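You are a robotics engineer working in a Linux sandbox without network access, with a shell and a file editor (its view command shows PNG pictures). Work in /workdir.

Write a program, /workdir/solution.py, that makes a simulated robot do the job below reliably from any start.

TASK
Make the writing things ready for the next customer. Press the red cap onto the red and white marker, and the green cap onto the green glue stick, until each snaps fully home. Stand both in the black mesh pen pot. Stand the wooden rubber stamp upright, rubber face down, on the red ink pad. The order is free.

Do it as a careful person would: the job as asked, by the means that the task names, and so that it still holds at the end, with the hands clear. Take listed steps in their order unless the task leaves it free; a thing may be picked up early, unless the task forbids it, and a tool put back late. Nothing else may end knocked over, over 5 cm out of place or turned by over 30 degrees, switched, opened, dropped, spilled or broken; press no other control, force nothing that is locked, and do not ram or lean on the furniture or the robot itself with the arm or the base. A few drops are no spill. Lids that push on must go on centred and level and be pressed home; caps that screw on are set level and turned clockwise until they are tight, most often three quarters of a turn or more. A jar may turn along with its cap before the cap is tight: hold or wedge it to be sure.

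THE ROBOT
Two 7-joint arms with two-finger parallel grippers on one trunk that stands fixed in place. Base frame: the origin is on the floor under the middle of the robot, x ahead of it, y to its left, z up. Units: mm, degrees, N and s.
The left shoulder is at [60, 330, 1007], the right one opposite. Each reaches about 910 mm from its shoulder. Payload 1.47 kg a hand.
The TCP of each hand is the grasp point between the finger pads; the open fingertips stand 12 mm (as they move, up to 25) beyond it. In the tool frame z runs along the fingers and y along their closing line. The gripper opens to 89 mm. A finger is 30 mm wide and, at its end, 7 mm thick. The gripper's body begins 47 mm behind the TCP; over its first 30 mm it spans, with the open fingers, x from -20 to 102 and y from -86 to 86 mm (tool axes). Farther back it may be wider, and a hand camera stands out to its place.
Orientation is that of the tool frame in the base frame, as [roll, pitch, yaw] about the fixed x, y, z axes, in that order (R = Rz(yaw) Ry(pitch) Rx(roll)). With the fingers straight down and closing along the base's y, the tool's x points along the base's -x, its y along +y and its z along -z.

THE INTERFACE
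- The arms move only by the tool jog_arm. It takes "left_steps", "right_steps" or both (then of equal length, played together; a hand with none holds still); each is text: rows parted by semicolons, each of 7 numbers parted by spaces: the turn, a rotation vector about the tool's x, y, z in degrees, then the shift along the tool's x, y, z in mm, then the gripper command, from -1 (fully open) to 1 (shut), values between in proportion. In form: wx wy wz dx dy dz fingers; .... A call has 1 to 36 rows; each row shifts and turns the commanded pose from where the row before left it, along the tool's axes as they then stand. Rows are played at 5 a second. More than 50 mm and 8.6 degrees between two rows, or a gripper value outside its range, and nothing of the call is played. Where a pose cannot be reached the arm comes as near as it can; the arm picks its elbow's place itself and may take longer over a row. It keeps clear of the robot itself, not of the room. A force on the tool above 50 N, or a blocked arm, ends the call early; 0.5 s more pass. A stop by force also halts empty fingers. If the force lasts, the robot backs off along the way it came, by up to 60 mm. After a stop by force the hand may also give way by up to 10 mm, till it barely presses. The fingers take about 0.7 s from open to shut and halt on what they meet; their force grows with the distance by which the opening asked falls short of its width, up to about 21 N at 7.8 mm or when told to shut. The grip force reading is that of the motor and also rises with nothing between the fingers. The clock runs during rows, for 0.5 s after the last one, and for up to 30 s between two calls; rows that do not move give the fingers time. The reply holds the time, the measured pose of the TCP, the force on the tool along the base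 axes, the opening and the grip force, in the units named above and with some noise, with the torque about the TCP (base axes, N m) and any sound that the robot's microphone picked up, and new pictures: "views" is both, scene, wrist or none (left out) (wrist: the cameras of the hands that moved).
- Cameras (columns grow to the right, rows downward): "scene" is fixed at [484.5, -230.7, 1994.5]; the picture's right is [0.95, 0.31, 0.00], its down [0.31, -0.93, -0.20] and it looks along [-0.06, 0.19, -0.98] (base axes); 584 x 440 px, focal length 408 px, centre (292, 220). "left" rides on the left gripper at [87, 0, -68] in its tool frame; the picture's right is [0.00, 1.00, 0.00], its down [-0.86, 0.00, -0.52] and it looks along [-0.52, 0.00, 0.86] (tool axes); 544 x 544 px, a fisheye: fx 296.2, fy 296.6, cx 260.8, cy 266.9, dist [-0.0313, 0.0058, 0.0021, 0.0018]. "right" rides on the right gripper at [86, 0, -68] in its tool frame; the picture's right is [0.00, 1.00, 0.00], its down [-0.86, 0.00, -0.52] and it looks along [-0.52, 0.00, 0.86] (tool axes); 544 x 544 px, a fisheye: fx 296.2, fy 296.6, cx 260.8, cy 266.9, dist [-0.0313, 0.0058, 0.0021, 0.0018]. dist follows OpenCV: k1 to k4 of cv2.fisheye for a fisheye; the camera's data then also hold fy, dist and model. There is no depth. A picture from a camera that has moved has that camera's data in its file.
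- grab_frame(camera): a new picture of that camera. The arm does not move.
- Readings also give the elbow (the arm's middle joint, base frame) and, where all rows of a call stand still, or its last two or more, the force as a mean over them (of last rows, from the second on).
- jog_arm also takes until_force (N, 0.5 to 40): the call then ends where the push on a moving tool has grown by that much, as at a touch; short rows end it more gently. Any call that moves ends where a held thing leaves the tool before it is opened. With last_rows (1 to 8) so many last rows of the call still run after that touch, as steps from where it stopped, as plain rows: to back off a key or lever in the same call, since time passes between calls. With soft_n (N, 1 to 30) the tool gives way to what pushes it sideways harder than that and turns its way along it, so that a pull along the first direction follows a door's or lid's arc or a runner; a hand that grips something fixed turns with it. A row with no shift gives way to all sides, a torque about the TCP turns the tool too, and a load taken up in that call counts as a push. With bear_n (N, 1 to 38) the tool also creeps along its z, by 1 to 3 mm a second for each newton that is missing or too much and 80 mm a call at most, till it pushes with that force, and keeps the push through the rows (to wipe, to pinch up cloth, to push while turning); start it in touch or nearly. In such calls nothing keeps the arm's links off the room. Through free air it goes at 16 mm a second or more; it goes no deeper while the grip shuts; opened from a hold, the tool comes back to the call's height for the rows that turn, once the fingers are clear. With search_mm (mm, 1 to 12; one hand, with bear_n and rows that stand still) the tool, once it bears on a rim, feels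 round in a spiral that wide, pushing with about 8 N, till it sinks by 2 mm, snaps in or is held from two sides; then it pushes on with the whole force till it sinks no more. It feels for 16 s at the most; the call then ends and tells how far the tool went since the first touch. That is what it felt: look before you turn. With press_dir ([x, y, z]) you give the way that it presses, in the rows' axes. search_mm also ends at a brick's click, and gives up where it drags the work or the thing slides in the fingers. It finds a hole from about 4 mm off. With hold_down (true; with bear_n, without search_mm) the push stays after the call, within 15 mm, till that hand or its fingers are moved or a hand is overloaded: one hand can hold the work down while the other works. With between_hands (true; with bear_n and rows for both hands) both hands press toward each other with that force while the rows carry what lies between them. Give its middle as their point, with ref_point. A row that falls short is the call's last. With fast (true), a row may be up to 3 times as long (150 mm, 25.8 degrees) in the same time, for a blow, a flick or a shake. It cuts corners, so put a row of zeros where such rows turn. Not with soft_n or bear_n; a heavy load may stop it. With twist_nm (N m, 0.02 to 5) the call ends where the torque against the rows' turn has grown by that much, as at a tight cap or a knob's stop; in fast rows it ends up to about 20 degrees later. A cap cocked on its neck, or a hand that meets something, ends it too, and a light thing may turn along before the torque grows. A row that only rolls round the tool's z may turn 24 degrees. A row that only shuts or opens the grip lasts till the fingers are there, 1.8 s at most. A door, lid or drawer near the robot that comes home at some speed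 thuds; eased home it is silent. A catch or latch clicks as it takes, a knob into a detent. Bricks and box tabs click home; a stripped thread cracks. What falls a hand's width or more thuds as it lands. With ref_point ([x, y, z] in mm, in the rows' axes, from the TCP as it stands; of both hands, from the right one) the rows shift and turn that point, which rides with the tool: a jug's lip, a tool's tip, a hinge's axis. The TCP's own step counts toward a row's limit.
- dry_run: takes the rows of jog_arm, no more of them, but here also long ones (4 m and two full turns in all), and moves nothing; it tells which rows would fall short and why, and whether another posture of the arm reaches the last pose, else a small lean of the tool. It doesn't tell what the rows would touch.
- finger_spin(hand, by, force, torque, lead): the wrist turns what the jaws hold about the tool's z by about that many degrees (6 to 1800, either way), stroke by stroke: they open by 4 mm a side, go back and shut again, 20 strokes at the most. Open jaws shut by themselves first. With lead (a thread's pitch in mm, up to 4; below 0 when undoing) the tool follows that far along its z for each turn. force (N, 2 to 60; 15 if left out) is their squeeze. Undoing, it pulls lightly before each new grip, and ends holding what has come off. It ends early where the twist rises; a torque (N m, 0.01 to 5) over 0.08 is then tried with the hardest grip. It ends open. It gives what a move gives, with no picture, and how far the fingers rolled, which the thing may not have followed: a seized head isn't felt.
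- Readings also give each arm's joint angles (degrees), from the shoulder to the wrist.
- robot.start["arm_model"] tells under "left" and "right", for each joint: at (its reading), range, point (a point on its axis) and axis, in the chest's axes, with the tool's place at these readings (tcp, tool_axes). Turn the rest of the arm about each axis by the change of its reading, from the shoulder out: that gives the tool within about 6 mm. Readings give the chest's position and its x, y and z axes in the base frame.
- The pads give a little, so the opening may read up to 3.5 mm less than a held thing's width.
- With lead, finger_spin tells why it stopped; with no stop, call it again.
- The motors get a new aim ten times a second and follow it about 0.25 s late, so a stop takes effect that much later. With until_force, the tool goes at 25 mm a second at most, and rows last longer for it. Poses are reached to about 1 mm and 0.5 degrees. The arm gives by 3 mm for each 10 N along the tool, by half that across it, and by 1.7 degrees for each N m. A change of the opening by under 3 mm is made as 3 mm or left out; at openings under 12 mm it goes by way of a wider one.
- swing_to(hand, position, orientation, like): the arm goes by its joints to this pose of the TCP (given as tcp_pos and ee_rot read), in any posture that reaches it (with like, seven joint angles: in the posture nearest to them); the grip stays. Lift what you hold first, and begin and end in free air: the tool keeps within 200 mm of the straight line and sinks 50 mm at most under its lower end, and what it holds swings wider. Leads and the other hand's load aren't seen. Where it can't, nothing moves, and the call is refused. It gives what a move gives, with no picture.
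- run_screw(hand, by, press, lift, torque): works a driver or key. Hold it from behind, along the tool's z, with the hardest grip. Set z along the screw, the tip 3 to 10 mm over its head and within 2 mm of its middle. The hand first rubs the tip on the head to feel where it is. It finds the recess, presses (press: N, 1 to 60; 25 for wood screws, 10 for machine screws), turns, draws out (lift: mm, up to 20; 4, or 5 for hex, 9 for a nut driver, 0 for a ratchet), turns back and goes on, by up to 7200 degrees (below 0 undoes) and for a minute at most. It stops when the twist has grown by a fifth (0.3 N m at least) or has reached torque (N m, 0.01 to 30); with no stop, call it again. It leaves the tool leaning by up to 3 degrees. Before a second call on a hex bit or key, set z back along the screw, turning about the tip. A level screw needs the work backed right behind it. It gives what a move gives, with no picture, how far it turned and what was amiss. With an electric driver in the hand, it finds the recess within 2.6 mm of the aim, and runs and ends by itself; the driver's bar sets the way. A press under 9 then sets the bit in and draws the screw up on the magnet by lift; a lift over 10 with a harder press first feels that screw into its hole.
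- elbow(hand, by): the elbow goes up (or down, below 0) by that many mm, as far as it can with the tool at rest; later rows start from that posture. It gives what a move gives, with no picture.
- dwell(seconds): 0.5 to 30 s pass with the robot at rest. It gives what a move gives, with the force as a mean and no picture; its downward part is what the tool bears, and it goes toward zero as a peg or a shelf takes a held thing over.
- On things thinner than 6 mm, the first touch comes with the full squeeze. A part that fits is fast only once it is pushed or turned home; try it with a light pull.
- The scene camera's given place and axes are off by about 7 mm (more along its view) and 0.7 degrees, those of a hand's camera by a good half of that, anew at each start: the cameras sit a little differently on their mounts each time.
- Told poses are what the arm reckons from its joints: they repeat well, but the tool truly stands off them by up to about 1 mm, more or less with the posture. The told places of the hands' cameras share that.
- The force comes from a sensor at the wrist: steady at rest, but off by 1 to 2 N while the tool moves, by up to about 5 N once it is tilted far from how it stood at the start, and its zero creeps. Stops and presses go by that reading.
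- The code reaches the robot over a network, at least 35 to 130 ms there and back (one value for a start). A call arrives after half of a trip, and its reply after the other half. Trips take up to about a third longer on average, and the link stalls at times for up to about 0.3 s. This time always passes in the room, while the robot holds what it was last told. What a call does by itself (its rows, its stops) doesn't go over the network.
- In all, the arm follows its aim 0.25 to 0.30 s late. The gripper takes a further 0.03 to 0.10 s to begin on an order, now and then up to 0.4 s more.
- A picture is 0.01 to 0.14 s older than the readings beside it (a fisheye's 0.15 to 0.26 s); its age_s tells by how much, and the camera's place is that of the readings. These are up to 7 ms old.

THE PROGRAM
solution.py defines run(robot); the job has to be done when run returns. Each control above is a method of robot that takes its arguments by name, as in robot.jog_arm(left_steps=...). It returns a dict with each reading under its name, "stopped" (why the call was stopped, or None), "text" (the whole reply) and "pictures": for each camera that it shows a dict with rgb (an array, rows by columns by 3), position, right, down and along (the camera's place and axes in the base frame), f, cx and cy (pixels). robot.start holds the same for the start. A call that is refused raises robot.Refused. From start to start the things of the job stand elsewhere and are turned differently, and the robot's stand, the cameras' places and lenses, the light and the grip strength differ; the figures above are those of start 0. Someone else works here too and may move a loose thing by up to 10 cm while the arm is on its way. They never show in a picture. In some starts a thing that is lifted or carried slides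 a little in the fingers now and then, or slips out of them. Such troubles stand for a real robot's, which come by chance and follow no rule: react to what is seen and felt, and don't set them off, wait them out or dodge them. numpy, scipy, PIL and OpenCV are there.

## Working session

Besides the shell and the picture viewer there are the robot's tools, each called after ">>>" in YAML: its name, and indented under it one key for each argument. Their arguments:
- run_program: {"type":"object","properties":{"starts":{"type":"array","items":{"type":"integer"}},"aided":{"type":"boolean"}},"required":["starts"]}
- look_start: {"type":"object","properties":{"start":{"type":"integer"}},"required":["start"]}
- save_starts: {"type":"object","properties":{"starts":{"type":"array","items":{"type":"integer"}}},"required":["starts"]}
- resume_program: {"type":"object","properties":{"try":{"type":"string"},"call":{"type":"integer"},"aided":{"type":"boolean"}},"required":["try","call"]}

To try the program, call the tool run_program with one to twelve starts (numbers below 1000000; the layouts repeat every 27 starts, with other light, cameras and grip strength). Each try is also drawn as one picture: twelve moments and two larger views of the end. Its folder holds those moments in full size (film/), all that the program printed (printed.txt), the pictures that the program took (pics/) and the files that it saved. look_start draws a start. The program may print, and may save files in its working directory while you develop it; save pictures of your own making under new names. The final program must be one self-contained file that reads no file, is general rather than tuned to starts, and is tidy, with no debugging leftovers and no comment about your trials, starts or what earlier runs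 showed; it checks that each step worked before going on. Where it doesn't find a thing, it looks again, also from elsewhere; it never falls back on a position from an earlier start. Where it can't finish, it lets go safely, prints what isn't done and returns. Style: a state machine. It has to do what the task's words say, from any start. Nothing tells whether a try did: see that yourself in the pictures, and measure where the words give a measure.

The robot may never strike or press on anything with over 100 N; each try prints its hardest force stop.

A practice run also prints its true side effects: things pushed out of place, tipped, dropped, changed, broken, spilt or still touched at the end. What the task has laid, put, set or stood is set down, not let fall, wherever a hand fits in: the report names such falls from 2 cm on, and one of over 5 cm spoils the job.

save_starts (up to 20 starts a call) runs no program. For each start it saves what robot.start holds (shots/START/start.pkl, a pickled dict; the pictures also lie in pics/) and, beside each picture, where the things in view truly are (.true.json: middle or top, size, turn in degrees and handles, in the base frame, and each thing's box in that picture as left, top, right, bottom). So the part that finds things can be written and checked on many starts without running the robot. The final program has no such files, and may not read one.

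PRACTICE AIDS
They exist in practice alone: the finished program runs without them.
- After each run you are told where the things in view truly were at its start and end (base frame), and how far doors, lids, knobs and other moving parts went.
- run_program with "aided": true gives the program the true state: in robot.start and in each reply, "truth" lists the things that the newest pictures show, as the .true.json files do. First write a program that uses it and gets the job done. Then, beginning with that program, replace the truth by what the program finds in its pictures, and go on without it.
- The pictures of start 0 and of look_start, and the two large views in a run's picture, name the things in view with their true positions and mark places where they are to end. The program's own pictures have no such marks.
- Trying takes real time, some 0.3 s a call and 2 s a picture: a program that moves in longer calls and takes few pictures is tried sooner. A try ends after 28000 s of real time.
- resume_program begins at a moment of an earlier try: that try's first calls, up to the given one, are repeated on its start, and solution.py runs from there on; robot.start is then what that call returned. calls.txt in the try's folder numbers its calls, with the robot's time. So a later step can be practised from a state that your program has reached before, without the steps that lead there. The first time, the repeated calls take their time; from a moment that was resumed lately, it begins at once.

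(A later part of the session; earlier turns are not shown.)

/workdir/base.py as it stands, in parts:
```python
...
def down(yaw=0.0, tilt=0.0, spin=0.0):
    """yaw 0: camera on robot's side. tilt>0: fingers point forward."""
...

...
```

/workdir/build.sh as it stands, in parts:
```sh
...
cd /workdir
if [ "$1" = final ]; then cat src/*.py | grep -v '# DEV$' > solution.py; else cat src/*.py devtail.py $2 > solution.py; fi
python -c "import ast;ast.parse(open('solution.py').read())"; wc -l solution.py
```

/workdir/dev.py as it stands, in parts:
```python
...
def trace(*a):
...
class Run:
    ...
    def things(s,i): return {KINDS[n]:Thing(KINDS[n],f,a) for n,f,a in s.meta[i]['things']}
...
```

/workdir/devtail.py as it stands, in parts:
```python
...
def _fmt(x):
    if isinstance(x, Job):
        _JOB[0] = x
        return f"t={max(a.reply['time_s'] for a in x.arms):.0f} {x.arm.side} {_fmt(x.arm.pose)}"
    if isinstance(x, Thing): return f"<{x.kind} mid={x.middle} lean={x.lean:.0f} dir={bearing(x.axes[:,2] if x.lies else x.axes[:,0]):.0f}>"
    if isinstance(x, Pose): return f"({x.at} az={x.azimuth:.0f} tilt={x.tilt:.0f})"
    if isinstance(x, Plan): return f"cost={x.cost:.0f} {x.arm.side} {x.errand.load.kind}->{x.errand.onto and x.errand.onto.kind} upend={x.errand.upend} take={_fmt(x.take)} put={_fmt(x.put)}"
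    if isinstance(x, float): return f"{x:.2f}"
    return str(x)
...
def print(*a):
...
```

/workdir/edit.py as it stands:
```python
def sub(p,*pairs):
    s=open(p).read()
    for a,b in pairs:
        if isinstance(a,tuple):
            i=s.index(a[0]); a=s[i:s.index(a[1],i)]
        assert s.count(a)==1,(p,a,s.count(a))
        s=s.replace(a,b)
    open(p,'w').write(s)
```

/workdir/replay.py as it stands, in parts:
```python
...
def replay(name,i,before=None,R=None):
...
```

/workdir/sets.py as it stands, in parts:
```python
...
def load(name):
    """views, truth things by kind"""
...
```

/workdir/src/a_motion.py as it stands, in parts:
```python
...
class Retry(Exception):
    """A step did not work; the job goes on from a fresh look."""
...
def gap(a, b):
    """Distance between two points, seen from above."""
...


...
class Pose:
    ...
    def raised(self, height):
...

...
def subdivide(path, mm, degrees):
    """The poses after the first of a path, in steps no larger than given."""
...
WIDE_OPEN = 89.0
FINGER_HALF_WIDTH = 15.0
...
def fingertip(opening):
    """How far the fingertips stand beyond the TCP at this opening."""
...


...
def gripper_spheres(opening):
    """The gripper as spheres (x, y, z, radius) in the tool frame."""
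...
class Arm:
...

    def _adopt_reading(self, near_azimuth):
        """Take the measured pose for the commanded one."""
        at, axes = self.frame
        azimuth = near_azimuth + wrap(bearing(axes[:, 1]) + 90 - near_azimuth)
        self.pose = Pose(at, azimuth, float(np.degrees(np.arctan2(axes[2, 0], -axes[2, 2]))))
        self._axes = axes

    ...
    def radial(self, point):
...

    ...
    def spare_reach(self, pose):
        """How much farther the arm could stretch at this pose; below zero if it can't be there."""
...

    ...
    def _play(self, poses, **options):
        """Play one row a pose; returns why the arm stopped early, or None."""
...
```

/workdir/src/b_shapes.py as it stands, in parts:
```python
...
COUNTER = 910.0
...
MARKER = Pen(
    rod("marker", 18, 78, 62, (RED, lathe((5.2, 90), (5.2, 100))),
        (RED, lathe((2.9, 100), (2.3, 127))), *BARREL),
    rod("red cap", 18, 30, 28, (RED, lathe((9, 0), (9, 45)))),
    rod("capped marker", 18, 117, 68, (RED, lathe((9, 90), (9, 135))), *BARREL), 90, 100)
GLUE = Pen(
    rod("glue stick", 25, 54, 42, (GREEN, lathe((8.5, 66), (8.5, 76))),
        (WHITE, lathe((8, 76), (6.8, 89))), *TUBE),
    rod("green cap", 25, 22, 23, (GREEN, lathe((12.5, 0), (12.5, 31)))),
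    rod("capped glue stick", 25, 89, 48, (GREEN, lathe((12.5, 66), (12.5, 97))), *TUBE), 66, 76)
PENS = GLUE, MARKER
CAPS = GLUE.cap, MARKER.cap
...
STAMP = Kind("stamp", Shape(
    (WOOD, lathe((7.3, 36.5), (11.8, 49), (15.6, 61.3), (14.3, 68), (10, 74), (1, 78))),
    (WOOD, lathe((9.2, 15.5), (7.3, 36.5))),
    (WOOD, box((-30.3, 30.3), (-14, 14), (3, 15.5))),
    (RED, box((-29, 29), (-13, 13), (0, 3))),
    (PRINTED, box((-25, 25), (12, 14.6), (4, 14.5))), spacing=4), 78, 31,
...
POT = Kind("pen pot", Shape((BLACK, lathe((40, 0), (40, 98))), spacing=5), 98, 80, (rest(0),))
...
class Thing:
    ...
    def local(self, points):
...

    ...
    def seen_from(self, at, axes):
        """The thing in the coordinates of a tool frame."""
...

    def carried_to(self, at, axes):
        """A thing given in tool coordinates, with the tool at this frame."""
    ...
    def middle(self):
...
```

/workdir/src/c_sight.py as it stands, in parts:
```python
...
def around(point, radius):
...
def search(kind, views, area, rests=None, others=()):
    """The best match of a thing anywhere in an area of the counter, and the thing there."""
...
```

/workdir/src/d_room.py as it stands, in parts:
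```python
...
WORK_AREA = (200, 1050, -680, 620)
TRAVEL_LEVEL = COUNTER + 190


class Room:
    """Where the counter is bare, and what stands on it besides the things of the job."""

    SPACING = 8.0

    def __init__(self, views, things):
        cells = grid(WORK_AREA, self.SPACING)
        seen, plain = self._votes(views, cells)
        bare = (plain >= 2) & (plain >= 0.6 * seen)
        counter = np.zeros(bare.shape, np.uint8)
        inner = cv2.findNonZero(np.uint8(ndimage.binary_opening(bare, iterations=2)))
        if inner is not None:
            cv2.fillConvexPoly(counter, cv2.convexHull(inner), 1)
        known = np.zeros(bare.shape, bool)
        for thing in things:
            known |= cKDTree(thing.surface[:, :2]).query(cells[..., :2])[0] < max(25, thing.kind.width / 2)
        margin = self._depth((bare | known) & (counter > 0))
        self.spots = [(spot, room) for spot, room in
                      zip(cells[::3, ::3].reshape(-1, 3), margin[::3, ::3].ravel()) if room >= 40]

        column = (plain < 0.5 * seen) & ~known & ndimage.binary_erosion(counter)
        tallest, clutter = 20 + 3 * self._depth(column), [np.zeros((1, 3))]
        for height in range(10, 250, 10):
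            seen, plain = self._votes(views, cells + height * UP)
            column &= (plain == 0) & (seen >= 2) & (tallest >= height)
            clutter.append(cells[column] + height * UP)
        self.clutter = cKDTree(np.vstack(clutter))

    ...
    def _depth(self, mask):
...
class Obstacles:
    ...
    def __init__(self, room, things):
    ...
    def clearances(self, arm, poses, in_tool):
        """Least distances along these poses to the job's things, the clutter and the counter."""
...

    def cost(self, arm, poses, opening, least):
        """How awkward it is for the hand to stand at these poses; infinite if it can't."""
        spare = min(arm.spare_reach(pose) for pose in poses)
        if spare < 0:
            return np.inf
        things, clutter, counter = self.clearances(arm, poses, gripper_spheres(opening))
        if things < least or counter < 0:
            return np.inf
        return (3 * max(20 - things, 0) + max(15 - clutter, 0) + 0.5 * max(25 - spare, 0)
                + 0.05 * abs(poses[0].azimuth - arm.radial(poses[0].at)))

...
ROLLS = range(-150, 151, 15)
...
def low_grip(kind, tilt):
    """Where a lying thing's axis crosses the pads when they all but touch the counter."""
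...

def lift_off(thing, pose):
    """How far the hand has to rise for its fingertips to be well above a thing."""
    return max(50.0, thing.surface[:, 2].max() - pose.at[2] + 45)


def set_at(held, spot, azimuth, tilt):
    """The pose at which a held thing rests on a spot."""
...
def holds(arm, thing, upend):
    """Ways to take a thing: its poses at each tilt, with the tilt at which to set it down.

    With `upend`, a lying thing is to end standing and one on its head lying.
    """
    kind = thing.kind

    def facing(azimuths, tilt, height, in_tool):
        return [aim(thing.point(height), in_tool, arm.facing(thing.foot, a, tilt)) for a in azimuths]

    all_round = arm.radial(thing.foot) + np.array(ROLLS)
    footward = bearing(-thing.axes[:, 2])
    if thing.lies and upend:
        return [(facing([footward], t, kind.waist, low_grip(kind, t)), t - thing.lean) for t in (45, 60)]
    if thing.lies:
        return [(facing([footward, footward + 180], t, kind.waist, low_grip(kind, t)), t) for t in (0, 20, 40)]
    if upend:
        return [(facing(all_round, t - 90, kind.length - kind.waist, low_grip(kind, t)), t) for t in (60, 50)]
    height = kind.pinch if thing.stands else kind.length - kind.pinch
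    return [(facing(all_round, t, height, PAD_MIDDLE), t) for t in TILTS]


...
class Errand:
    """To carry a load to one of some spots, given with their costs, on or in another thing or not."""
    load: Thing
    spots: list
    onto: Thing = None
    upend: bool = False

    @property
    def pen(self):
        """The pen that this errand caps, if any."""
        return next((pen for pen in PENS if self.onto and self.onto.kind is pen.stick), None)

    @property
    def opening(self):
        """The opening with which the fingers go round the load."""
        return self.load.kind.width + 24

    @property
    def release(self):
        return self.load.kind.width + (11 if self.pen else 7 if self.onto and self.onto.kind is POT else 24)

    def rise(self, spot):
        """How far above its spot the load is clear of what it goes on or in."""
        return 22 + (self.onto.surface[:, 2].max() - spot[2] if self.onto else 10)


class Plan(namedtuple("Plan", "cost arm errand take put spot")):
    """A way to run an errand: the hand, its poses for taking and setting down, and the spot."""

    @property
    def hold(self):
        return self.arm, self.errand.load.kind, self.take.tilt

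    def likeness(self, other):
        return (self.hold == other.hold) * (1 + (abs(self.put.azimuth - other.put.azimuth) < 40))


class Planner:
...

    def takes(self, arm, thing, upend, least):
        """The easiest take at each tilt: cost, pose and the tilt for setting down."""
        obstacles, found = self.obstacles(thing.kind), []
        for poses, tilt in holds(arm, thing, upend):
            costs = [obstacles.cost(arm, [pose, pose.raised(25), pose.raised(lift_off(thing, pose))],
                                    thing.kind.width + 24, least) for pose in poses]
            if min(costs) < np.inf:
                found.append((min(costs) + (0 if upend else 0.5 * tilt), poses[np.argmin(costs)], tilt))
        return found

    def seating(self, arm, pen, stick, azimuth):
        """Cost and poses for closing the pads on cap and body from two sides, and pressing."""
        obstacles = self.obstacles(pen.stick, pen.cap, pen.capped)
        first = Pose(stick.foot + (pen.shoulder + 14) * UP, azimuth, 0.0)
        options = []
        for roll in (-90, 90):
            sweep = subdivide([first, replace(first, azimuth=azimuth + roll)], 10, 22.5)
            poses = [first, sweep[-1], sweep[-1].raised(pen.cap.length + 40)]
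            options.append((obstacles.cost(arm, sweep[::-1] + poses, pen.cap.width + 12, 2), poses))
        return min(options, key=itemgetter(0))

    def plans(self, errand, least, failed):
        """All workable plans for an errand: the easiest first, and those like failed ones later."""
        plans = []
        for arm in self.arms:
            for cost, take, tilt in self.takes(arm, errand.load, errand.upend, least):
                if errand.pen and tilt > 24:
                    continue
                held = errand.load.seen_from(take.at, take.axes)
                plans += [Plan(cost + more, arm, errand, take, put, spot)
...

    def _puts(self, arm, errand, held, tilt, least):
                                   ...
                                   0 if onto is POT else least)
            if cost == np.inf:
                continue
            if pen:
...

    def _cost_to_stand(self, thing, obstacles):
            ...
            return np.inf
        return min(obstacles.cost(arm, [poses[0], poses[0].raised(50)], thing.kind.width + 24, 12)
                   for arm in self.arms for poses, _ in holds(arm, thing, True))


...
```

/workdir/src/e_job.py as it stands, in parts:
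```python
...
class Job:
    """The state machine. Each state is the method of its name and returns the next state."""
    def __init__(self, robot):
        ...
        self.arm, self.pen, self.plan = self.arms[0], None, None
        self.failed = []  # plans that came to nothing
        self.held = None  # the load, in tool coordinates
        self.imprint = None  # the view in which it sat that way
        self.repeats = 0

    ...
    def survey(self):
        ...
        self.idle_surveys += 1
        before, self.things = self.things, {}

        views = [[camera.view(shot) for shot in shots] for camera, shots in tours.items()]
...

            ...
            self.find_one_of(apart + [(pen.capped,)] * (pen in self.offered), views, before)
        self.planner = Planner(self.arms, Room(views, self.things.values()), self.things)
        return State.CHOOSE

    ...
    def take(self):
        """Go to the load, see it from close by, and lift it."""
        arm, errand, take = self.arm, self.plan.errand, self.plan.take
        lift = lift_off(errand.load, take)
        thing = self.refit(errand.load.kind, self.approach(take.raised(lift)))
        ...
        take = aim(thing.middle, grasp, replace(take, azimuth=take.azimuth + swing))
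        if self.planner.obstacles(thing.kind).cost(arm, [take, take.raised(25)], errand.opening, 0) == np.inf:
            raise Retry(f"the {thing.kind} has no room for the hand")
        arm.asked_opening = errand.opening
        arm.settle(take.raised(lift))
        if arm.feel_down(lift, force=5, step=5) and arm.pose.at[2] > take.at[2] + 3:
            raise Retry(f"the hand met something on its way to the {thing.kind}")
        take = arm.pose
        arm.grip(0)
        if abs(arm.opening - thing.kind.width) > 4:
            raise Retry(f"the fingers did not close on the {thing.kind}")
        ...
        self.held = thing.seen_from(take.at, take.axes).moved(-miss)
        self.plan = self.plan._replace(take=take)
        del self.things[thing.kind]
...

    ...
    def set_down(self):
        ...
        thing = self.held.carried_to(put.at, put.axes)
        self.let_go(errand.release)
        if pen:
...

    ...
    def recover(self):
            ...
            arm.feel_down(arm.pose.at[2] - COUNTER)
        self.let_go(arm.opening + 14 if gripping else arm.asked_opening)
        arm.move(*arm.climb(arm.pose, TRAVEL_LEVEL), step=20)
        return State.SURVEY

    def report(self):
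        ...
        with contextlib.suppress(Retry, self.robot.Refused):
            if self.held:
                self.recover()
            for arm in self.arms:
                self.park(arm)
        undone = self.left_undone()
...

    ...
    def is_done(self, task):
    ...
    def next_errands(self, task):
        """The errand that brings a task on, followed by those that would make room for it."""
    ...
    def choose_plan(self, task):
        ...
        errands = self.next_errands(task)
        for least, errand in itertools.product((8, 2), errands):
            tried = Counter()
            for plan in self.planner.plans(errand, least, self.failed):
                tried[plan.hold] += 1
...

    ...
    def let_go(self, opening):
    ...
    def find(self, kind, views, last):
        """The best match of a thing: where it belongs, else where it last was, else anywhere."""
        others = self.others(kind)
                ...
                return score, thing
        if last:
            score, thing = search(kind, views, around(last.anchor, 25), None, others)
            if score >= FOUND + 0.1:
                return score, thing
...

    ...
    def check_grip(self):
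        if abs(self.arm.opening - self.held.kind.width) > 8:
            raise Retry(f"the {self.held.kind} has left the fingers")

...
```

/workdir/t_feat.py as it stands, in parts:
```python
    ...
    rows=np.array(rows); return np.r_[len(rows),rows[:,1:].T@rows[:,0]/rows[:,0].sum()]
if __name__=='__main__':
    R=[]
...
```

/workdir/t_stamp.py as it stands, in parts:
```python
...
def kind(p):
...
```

```bash
cd /workdir; cp -r src src_016; python3 - <<'EOF'
from edit import sub
sub('src/d_room.py',
("""TRAVEL_LEVEL = COUNTER + 190

""","""TRAVEL_LEVEL = COUNTER + 190

# How far a hand keeps from the job's things and from clutter, and how much wider than its load it opens.
Leeway = namedtuple("Leeway", "things clutter gape")
AMPLE, TIGHT, SCANT = Leeway(8, 0, 24), Leeway(2, 0, 12), Leeway(0, -np.inf, 12)

"""),
("    def __init__(self, views, things):\n        cells","    def __init__(self, views, things, bumps):\n        cells"),
("tallest, clutter = 20 + 3 * self._depth(column), [np.zeros((1, 3))]","tallest, clutter = 20 + 3 * self._depth(column), [np.zeros((1, 3)), *bumps]"),
("    def cost(self, arm, poses, opening, least):","    def cost(self, arm, poses, opening, leeway):"),
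("        if things < least or counter < 0:","        if things < leeway.things or clutter < leeway.clutter or counter < 0:"),
("""        return (3 * max(20 - things, 0) + max(15 - clutter, 0) + 0.5 * max(25 - spare, 0)
                + 0.05 * abs(poses[0].azimuth - arm.radial(poses[0].at)))""",
"""        return (3 * max(20 - things, 0) + max(15 - clutter, 0) + 5 * max(-clutter, 0)
                + 0.5 * max(25 - spare, 0) + 0.05 * abs(poses[0].azimuth - arm.radial(poses[0].at)))"""),
("""def lift_off(thing, pose):""",'''def span(thing, pose):
    """How wide a thing is between the pads at this pose."""
    x, y, z = ((thing.surface - pose.at) @ pose.axes).T
    return float(np.ptp(y[(abs(x) < FINGER_HALF_WIDTH) & (z < fingertip(0))]))


def lift_off(thing, pose):'''),
("""        return [(facing([footward, footward + 180], t, kind.waist, low_grip(kind, t)), t) for t in (0, 20, 40)]
""","""        places = [(kind.waist, 0), (kind.pinch, 0), (14, 0)] + [(kind.length / 2, 90)] * (kind in CAPS)
        return [([pose for height, across in places
                  for pose in facing(footward + across + np.array([0, 180]), t, height, low_grip(kind, t))], t)
                for t in (0, 20, 40)]
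"""),
(("""    @property
    def opening(self):
        \"\"\"The opening with which""","    def rise(self, spot):"),
'''    def release(self, width, leeway):
        """The opening with which the fingers let go of the load."""
        return min(width + (11 if self.pen else 7 if self.onto and self.onto.kind is POT else leeway.gape), WIDE_OPEN)

'''),
('''class Plan(namedtuple("Plan", "cost arm errand take put spot")):
    """A way to run an errand: the hand, its poses for taking and setting down, and the spot."""
''','''class Plan(namedtuple("Plan", "cost arm errand take put spot width leeway")):
    """A way to run an errand: the hand, its poses for taking and setting down, the spot, the grip's width."""

    @property
    def opening(self):
        """The opening with which the fingers go round the load."""
        return min(self.width + self.leeway.gape, WIDE_OPEN)
'''),
(("    def takes(self, arm, thing, upend, least):","    def seating("),'''    def takes(self, arm, thing, upend, leeway):
        """The easiest take at each tilt: cost, pose and the tilt for setting down."""
        obstacles, found = self.obstacles(thing.kind), []
        for poses, tilt in holds(arm, thing, upend):
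            costs = [obstacles.cost(arm, [pose, pose.raised(25), pose.raised(lift_off(thing, pose))],
                                    min(span(thing, pose) + leeway.gape, WIDE_OPEN), leeway)
                     + thing.lies * 0.3 * gap(pose.at, thing.middle) for pose in poses]
            if min(costs) < np.inf:
                found.append((min(costs) + (0 if upend else 0.5 * tilt), poses[np.argmin(costs)], tilt))
        return found

'''),
("pen.cap.width + 12, 2), poses))","pen.cap.width + 12, SCANT), poses))"),
(("    def plans(self, errand, least, failed):","            if cost == np.inf:\n                continue"),'''    def plans(self, errand, leeway, failed):
        """All workable plans for an errand: the easiest first, and those like failed ones later."""
        plans = []
        for arm in self.arms:
            for cost, take, tilt in self.takes(arm, errand.load, errand.upend, leeway):
                if errand.pen and tilt > 24:
                    continue
                held, width = errand.load.seen_from(take.at, take.axes), span(errand.load, take)
                plans += [Plan(cost + more, arm, errand, take, put, spot, width, leeway)
                          for more, put, spot in self._puts(arm, errand, held, width, tilt, leeway)]
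        return sorted(plans, key=lambda plan: plan.cost + 15 * sum(map(plan.likeness, failed)))

    def _puts(self, arm, errand, held, width, tilt, leeway):
        onto, pen = errand.onto and errand.onto.kind, errand.pen
        obstacles = self.obstacles(held.kind, onto if pen else None)
        for (cost, spot), roll in itertools.product(errand.spots, ROLLS[::1 if errand.onto else 2]):
            put = set_at(held, spot, arm.radial(spot) + roll, tilt)
            thing = held.carried_to(put.at, put.axes)
            above = put.raised(max(errand.rise(spot), 0 if pen else lift_off(thing, put)))
            cost += obstacles.cost(arm, [put, put.raised(20), above], errand.release(width, leeway),
                                   SCANT if onto is POT else leeway)
'''),
("""        return min(obstacles.cost(arm, [poses[0], poses[0].raised(50)], thing.kind.width + 24, 12)
""","""        leeway = AMPLE._replace(things=12, clutter=4)
        return min(obstacles.cost(arm, [poses[0], poses[0].raised(50)], thing.kind.width + leeway.gape, leeway)
"""))
sub('src/e_job.py',
("        self.failed = []  # plans that came to nothing\n","        self.failed = []  # plans that came to nothing\n        self.bumps = []  # where the fingertips were when the hand met something unforeseen\n"),
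("        before, self.things = self.things, {}\n","        before, self.things = self.things if self.idle_surveys == 1 else {}, {}\n"),
("Room(views, self.things.values()), self.things)","Room(views, self.things.values(), self.bumps), self.things)"),
("""        arm, errand, take = self.arm, self.plan.errand, self.plan.take
""","""        arm, plan, errand, take = self.arm, self.plan, self.plan.errand, self.plan.take
"""),
("errand.opening, 0) == np.inf:","plan.opening, SCANT) == np.inf:"),
("        arm.asked_opening = errand.opening\n","        arm.asked_opening = plan.opening\n"),
("""take.at[2] + 3:
            raise Retry(f"the hand met""","""take.at[2] + 3:
            self.bumps.append(arm.fingertips)
            raise Retry(f"the hand met"""),
("        if abs(arm.opening - thing.kind.width) > 4:","        if abs(arm.opening - plan.width) > 4:"),
("        self.plan = self.plan._replace(take=take)","        self.plan = plan._replace(take=take)"),
("        self.let_go(errand.release)","        self.let_go(errand.release(self.plan.width, self.plan.leeway))"),
("""        self.let_go(arm.opening + 14 if gripping else arm.asked_opening)
""","""        if self.held:
            self.things[self.held.kind] = self.held.carried_to(*arm.frame)
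        self.let_go(arm.opening + 14 if gripping else arm.asked_opening)
"""),
("""        for least, errand in itertools.product((8, 2), errands):""","""        for leeway, errand in itertools.product((AMPLE, TIGHT, SCANT), errands):"""),
("self.planner.plans(errand, least, self.failed)","self.planner.plans(errand, leeway, self.failed)"),
('''else where it last was, else anywhere."""''','''else at or near its last place, else anywhere."""'''),
("""        if last:
            score, thing = search(kind, views, around(last.anchor, 25), None, others)
""","""        for radius in (25, 170) if last else ():
            score, thing = search(kind, views, around(last.anchor, radius), None, others)
"""),
("        if abs(self.arm.opening - self.held.kind.width) > 8:","        if abs(self.arm.opening - self.plan.width) > 8:"))
sub('src/a_motion.py',
("""    def _adopt_reading(""","""    @property
    def fingertips(self):
        at, axes = self.frame
        return np.array([at + axes @ (0, s * (self.opening / 2 + 3.5), fingertip(self.opening)) for s in (-1, 1)])

    def _adopt_reading("""))
sub('devtail.py',('take={_fmt(x.take)}','leeway={x.leeway.things} w={x.width:.0f} take={_fmt(x.take)}'))
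EOF
cat > t_plan.py <<'EOF'
from replay import *
def show(j,task):
    t=time.time()
    for leeway,e in itertools.product((AMPLE,TIGHT,SCANT),j.next_errands(task)):
        P=j.planner.plans(e,leeway,[])
        if P:
            p=P[0]; cl=j.planner.obstacles(e.load.kind).clearances(p.arm,[p.take],gripper_spheres(p.opening))
            print(f"   {e.load.kind}->{e.onto and e.onto.kind} up={e.upend} lee={leeway.things} cost={p.cost:.0f} w={p.width:.1f} {p.arm.side} tilt={p.take.tilt} at={e.load.local(p.take.at)} clear={np.round(cl)} {time.time()-t:.0f}s",flush=True); return
    print('   none',task)
if __name__=='__main__':
  for a in sys.argv[1:]:
    name,i=a.split(':'); j=replay(name,int(i)); print(a,[(t.kind,t.middle.round()) for t in j.things.values()][2:3])
    for task in (STAMP,*PENS):
        if not j.is_done(task): show(j,task)
EOF
python3 t_plan.py 016_start29:11 016_start29:113 016_start{28,29,30,31,32}:0 > o1 & python3 t_plan.py 016_start{33,34,35,36,37,38,39}:0 > o2; wait; cat o1 o2
```

```text
016_start29:11 [(stamp, array([ 746., -450.,  925.]))]
   stamp->None up=True lee=0 cost=168 w=30.7 right tilt=45.0 at=[-0.   13.24 68.61] clear=[ inf -13.   4.] 1s
   green cap->glue stick up=False lee=8 cost=4 w=25.0 left tilt=0.0 at=[ 0.  0. 34.] clear=[26. inf 12.] 1s
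   marker->None up=True lee=8 cost=80 w=18.0 left tilt=45.0 at=[-20.38   0.    68.56] clear=[31. inf  4.] 1s
016_start29:113 [(stamp, array([ 790., -469.,  925.]))]
   stamp->None up=False lee=8 cost=98 w=30.7 right tilt=20.0 at=[ -0.   -13.65  56.56] clear=[inf 27.  6.] 1s
016_start28:0 [(stamp, array([ 893., -260.,  949.]))]
   stamp->ink pad up=False lee=8 cost=25 w=30.8 right tilt=48.0 at=[-6.06  6.54 69.03] clear=[inf 55. 45.] 0s
   green cap->glue stick up=False lee=8 cost=5 w=24.9 right tilt=0.0 at=[ 0.  0. 34.] clear=[26. inf 12.] 0s
   marker->None up=True lee=8 cost=8 w=18.0 left tilt=60.0 at=[-17.73  -0.    71.26] clear=[32. inf  3.] 1s
016_start29:0 [(stamp, array([ 791., -409.,  949.]))]
   stamp->ink pad up=False lee=8 cost=12 w=30.9 right tilt=24.0 at=[ 3.95  2.86 71.96] clear=[inf 41. 48.] 0s
   green cap->glue stick up=False lee=8 cost=4 w=25.0 left tilt=0.0 at=[ 0.  0. 34.] clear=[26. inf 12.] 1s
   marker->None up=True lee=8 cost=80 w=18.0 left tilt=45.0 at=[-20.38  -0.    68.56] clear=[31. inf  4.] 1s
016_start30:0 [(stamp, array([551., -49., 949.]))]
   stamp->ink pad up=False lee=8 cost=2 w=30.9 left tilt=0.0 at=[ 0.  0. 73.] clear=[25. inf 52.] 0s
   green cap->glue stick up=False lee=8 cost=11 w=24.9 right tilt=12.0 at=[-2.04 -1.43 33.74] clear=[25. inf 10.] 0s
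   marker->None up=True lee=8 cost=7 w=18.0 left tilt=45.0 at=[-20.38   0.    68.56] clear=[31. inf  4.] 1s
016_start31:0 [(stamp, array([ 918., -189.,  949.]))]
   stamp->ink pad up=False lee=8 cost=33 w=30.8 right tilt=58.0 at=[ 9.05 -4.65 67.36] clear=[inf 33. 45.] 0s
   green cap->glue stick up=False lee=8 cost=5 w=25.0 right tilt=0.0 at=[ 0.  0. 34.] clear=[26. inf 12.] 0s
   marker->None up=True lee=8 cost=10 w=18.0 left tilt=45.0 at=[-20.38   0.    68.56] clear=[19. inf  4.] 1s
016_start32:0 [(stamp, array([ 870., -194.,  949.]))]
   stamp->ink pad up=False lee=8 cost=29 w=30.7 right tilt=48.0 at=[-8.59  2.39 69.03] clear=[inf 22. 45.] 0s
   green cap->glue stick up=False lee=8 cost=6 w=24.9 right tilt=0.0 at=[ 0.  0. 34.] clear=[33. inf 12.] 0s
   marker->None up=True lee=8 cost=12 w=18.0 right tilt=45.0 at=[-20.38  -0.    68.56] clear=[30. inf  4.] 0s
016_start33:0 [(stamp, array([570., -77., 949.]))]
   stamp->ink pad up=False lee=8 cost=14 w=30.9 right tilt=24.0 at=[-3.17  3.71 71.96] clear=[22. 75. 48.] 0s
   green cap->glue stick up=False lee=8 cost=4 w=25.0 right tilt=0.0 at=[ 0.  0. 34.] clear=[48. inf 12.] 0s
   marker->None up=True lee=8 cost=12 w=18.0 right tilt=45.0 at=[-20.38  -0.    68.56] clear=[31. inf  4.] 0s
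016_start34:0 [(stamp, array([ 722., -261.,  949.]))]
   stamp->ink pad up=False lee=8 cost=7 w=30.9 right tilt=12.0 at=[ 0.28 -2.48 72.74] clear=[inf 58. 50.] 0s
   glue stick->None up=False lee=8 cost=29 w=24.9 left tilt=24.0 at=[-4.44  2.03 64.96] clear=[25. 83. 40.] 3s
   marker->None up=True lee=8 cost=53 w=18.0 left tilt=45.0 at=[-20.38   0.    68.56] clear=[31. inf  4.] 0s
016_start35:0 [(stamp, array([776.,  35., 949.]))]
   stamp->ink pad up=False lee=8 cost=21 w=30.9 left tilt=36.0 at=[-0.46  7.04 70.71] clear=[37. 17. 46.] 0s
   green cap->glue stick up=False lee=8 cost=19 w=24.9 right tilt=24.0 at=[-1.68 -4.58 32.96] clear=[21. inf  8.] 1s
   marker->None up=True lee=8 cost=12 w=18.0 right tilt=45.0 at=[-20.38  -0.    68.56] clear=[31. inf  4.] 0s
016_start36:0 [(stamp, array([ 795., -391.,  949.]))]
   stamp->ink pad up=False lee=8 cost=14 w=30.7 right tilt=24.0 at=[-4.18  2.52 71.96] clear=[inf 30. 48.] 0s
   green cap->glue stick up=False lee=8 cost=4 w=25.0 right tilt=0.0 at=[ 0.  0. 34.] clear=[49. inf 12.] 1s
   marker->None up=True lee=8 cost=81 w=18.0 left tilt=45.0 at=[-20.38   0.    68.56] clear=[31. inf  4.] 0s
016_start37:0 [(stamp, array([780.,   1., 949.]))]
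   stamp->ink pad up=False lee=8 cost=19 w=30.7 right tilt=36.0 at=[-1.75  6.83 70.71] clear=[64. 26. 46.] 0s
   green cap->glue stick up=False lee=8 cost=4 w=25.0 right tilt=0.0 at=[ 0.  0. 34.] clear=[74. inf 12.] 0s
   marker->None up=False lee=8 cost=15 w=18.0 left tilt=0.0 at=[-16.88  -0.    62.  ] clear=[35. inf  3.] 4s
016_start38:0 [(stamp, array([ 799., -256.,  949.]))]
   stamp->ink pad up=False lee=8 cost=12 w=30.9 right tilt=24.0 at=[-3.66 -3.23 71.96] clear=[inf 36. 48.] 0s
   green cap->glue stick up=False lee=8 cost=4 w=24.8 right tilt=0.0 at=[ 0.  0. 34.] clear=[inf inf 12.] 0s
   marker->None up=False lee=8 cost=22 w=18.0 left tilt=0.0 at=[-16.88  -0.    14.  ] clear=[48. 45.  3.] 4s
016_start39:0 [(stamp, array([ 711., -218.,  949.]))]
   stamp->ink pad up=False lee=8 cost=13 w=30.9 right tilt=24.0 at=[ 2.89 -3.93 71.96] clear=[inf 18. 48.] 0s
   green cap->glue stick up=False lee=8 cost=4 w=24.9 right tilt=0.0 at=[ 0.  0. 34.] clear=[22. inf 12.] 1s
   marker->None up=True lee=8 cost=16 w=18.0 left tilt=45.0 at=[-20.38  -0.    68.56] clear=[31. inf  4.] 0s
```

```bash
cd /workdir; cat > t.py <<'EOF'
from replay import *
j=replay('016_start29',11); th=j.things[STAMP]; arm=j.arms[1]; ob=j.planner.obstacles(STAMP)
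for poses,t in holds(arm,th,False):
    for p in poses:
        w=span(th,p); print(t,th.local(p.at),round(p.azimuth),round(w),'spare %.0f %.0f'%(arm.spare_reach(p),arm.spare_reach(p.raised(50))),np.round(ob.clearances(arm,[p],gripper_spheres(w+12))))
EOF
python3 t.py
```

```text
0 [-0.    9.78 62.34] 54 31 spare 1 -15 [inf -6.  3.]
0 [-0.    9.78 62.34] -126 31 spare 1 -15 [inf -6.  3.]
0 [-0.    9.78 61.34] 54 31 spare 0 -15 [inf -6.  3.]
0 [-0.    9.78 61.34] -126 31 spare 0 -15 [inf -6.  3.]
0 [-0.    9.78 14.34] 54 61 spare -19 -34 [inf  8.  7.]
0 [-0.    9.78 14.34] -126 61 spare -19 -34 [inf  8.  7.]
20 [-0.   13.31 67.38] 54 31 spare 36 21 [inf -6.  4.]
20 [-0.   13.65 57.56] -126 31 spare -41 -55 [inf -4.  4.]
20 [-0.   13.31 66.38] 54 31 spare 36 21 [inf -5.  4.]
20 [-0.   13.65 56.56] -126 31 spare -41 -56 [inf -3.  4.]
20 [ 0.   13.31 19.38] 54 61 spare 21 7 [inf -0.  8.]
20 [-0.   13.65  9.56] -126 61 spare -66 -80 [inf 10.  8.]
40 [ 0.   13.66 68.67] 54 31 spare 64 52 [ inf -14.   4.]
40 [-0.  14.1 56.3] -126 31 spare -78 -89 [inf -0.  4.]
40 [ 0.   13.66 67.67] 54 31 spare 63 52 [ inf -14.   4.]
40 [-0.  14.1 55.3] -126 31 spare -79 -90 [inf -0.  4.]
40 [ 0.   13.66 20.67] 54 61 spare 53 43 [inf -5.  7.]
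40 [-0.  14.1  8.3] -126 61 spare -107 -118 [inf 10.  7.]
```

```bash
cd /workdir; python3 - <<'EOF'
from edit import sub
sub('src/d_room.py',
("Leeway(2, 0, 12)","Leeway(2, -3, 12)"),
("(kind.pinch, 0), (14, 0)]","(kind.pinch, 0), (10, 0)]"),
("""                     + thing.lies * 0.3 * gap(pose.at, thing.middle) for pose in poses]""",
"""                     + thing.lies * 0.8 * abs(thing.local(pose.at)[2] - thing.kind.waist) for pose in poses]"""))
EOF
python3 t_plan.py 016_start29:11 016_start38:0
cat > chaos.py <<'EOF'

# practice only: let go of a load on its way, to exercise the recovery
import random as _random
_carry_to = Job.carry_to
_CH = {}
def _carry_chaos(self, goal):
    arm = self.arm
    if not _CH:
        seed = int(abs(hash(tuple(self.robot.start['left_tcp_pos'] + self.robot.start['right_tcp_pos']))) % 100000) + int(self.robot.start['pictures']['scene']['rgb'].sum() % 9973)
        _CH['rng'] = _random.Random(seed)
        _CH['todo'] = _CH['rng'].sample(CHAOS_KINDS, CHAOS_N)
    kind = self.held.kind
    if self.plan and kind in _CH['todo'] and gap(arm.pose.at, goal.at) >= 30:
        _CH['todo'].remove(kind)
        move = arm.move
        def partial(*path, step=40.0):
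            poses = subdivide([arm.pose, *path], 25, 7.5)
            n = max(1, int(len(poses) * _CH['rng'].uniform(0.05, 0.9)))
            arm._play(poses[:n])
            trace('CHAOS drop', self.held.carried_to(*arm.frame))
            arm.asked_opening = arm.opening + 12
            arm._play(poses[n:n + 3] or [arm.pose] * 3)
            raise Retry('the held thing left the tool (practice)')
        arm.move = partial
        try: _carry_to(self, goal)
        finally: del arm.move
    else: _carry_to(self, goal)
Job.carry_to = _carry_chaos
CHAOS_KINDS = [STAMP, GLUE.cap, GLUE.capped, MARKER.stick, MARKER.cap, MARKER.capped]
CHAOS_N = 2
EOF
cat build.sh; ./build.sh dev chaos.py; python3 -c "import solution"
```

```text
016_start29:11 [(stamp, array([ 746., -450.,  925.]))]
   stamp->None up=False lee=8 cost=148 w=60.6 right tilt=20.0 at=[ 0.   13.31 15.38] clear=[inf  3. 11.] 1s
   green cap->glue stick up=False lee=8 cost=4 w=25.0 left tilt=0.0 at=[ 0.  0. 34.] clear=[26. inf 12.] 1s
   marker->None up=True lee=8 cost=84 w=18.0 left tilt=45.0 at=[-20.38   0.    68.56] clear=[31. inf  4.] 0s
016_start38:0 [(stamp, array([ 799., -256.,  949.]))]
   stamp->ink pad up=False lee=8 cost=12 w=30.9 right tilt=24.0 at=[-3.66 -3.23 71.96] clear=[inf 36. 48.] 0s
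   green cap->glue stick up=False lee=8 cost=4 w=24.8 right tilt=0.0 at=[ 0.  0. 34.] clear=[inf inf 12.] 0s
   marker->None up=False lee=8 cost=29 w=18.0 left tilt=0.0 at=[-16.88   0.    62.  ] clear=[13. inf  3.] 3s
#!/bin/bash
# usage: build.sh dev|final [extra.py]
cd /workdir
if [ "$1" = final ]; then cat src/*.py | grep -v '# DEV$' > solution.py; else cat src/*.py devtail.py $2 > solution.py; fi
python -c "import ast;ast.parse(open('solution.py').read())"; wc -l solution.py
1743 solution.py
```

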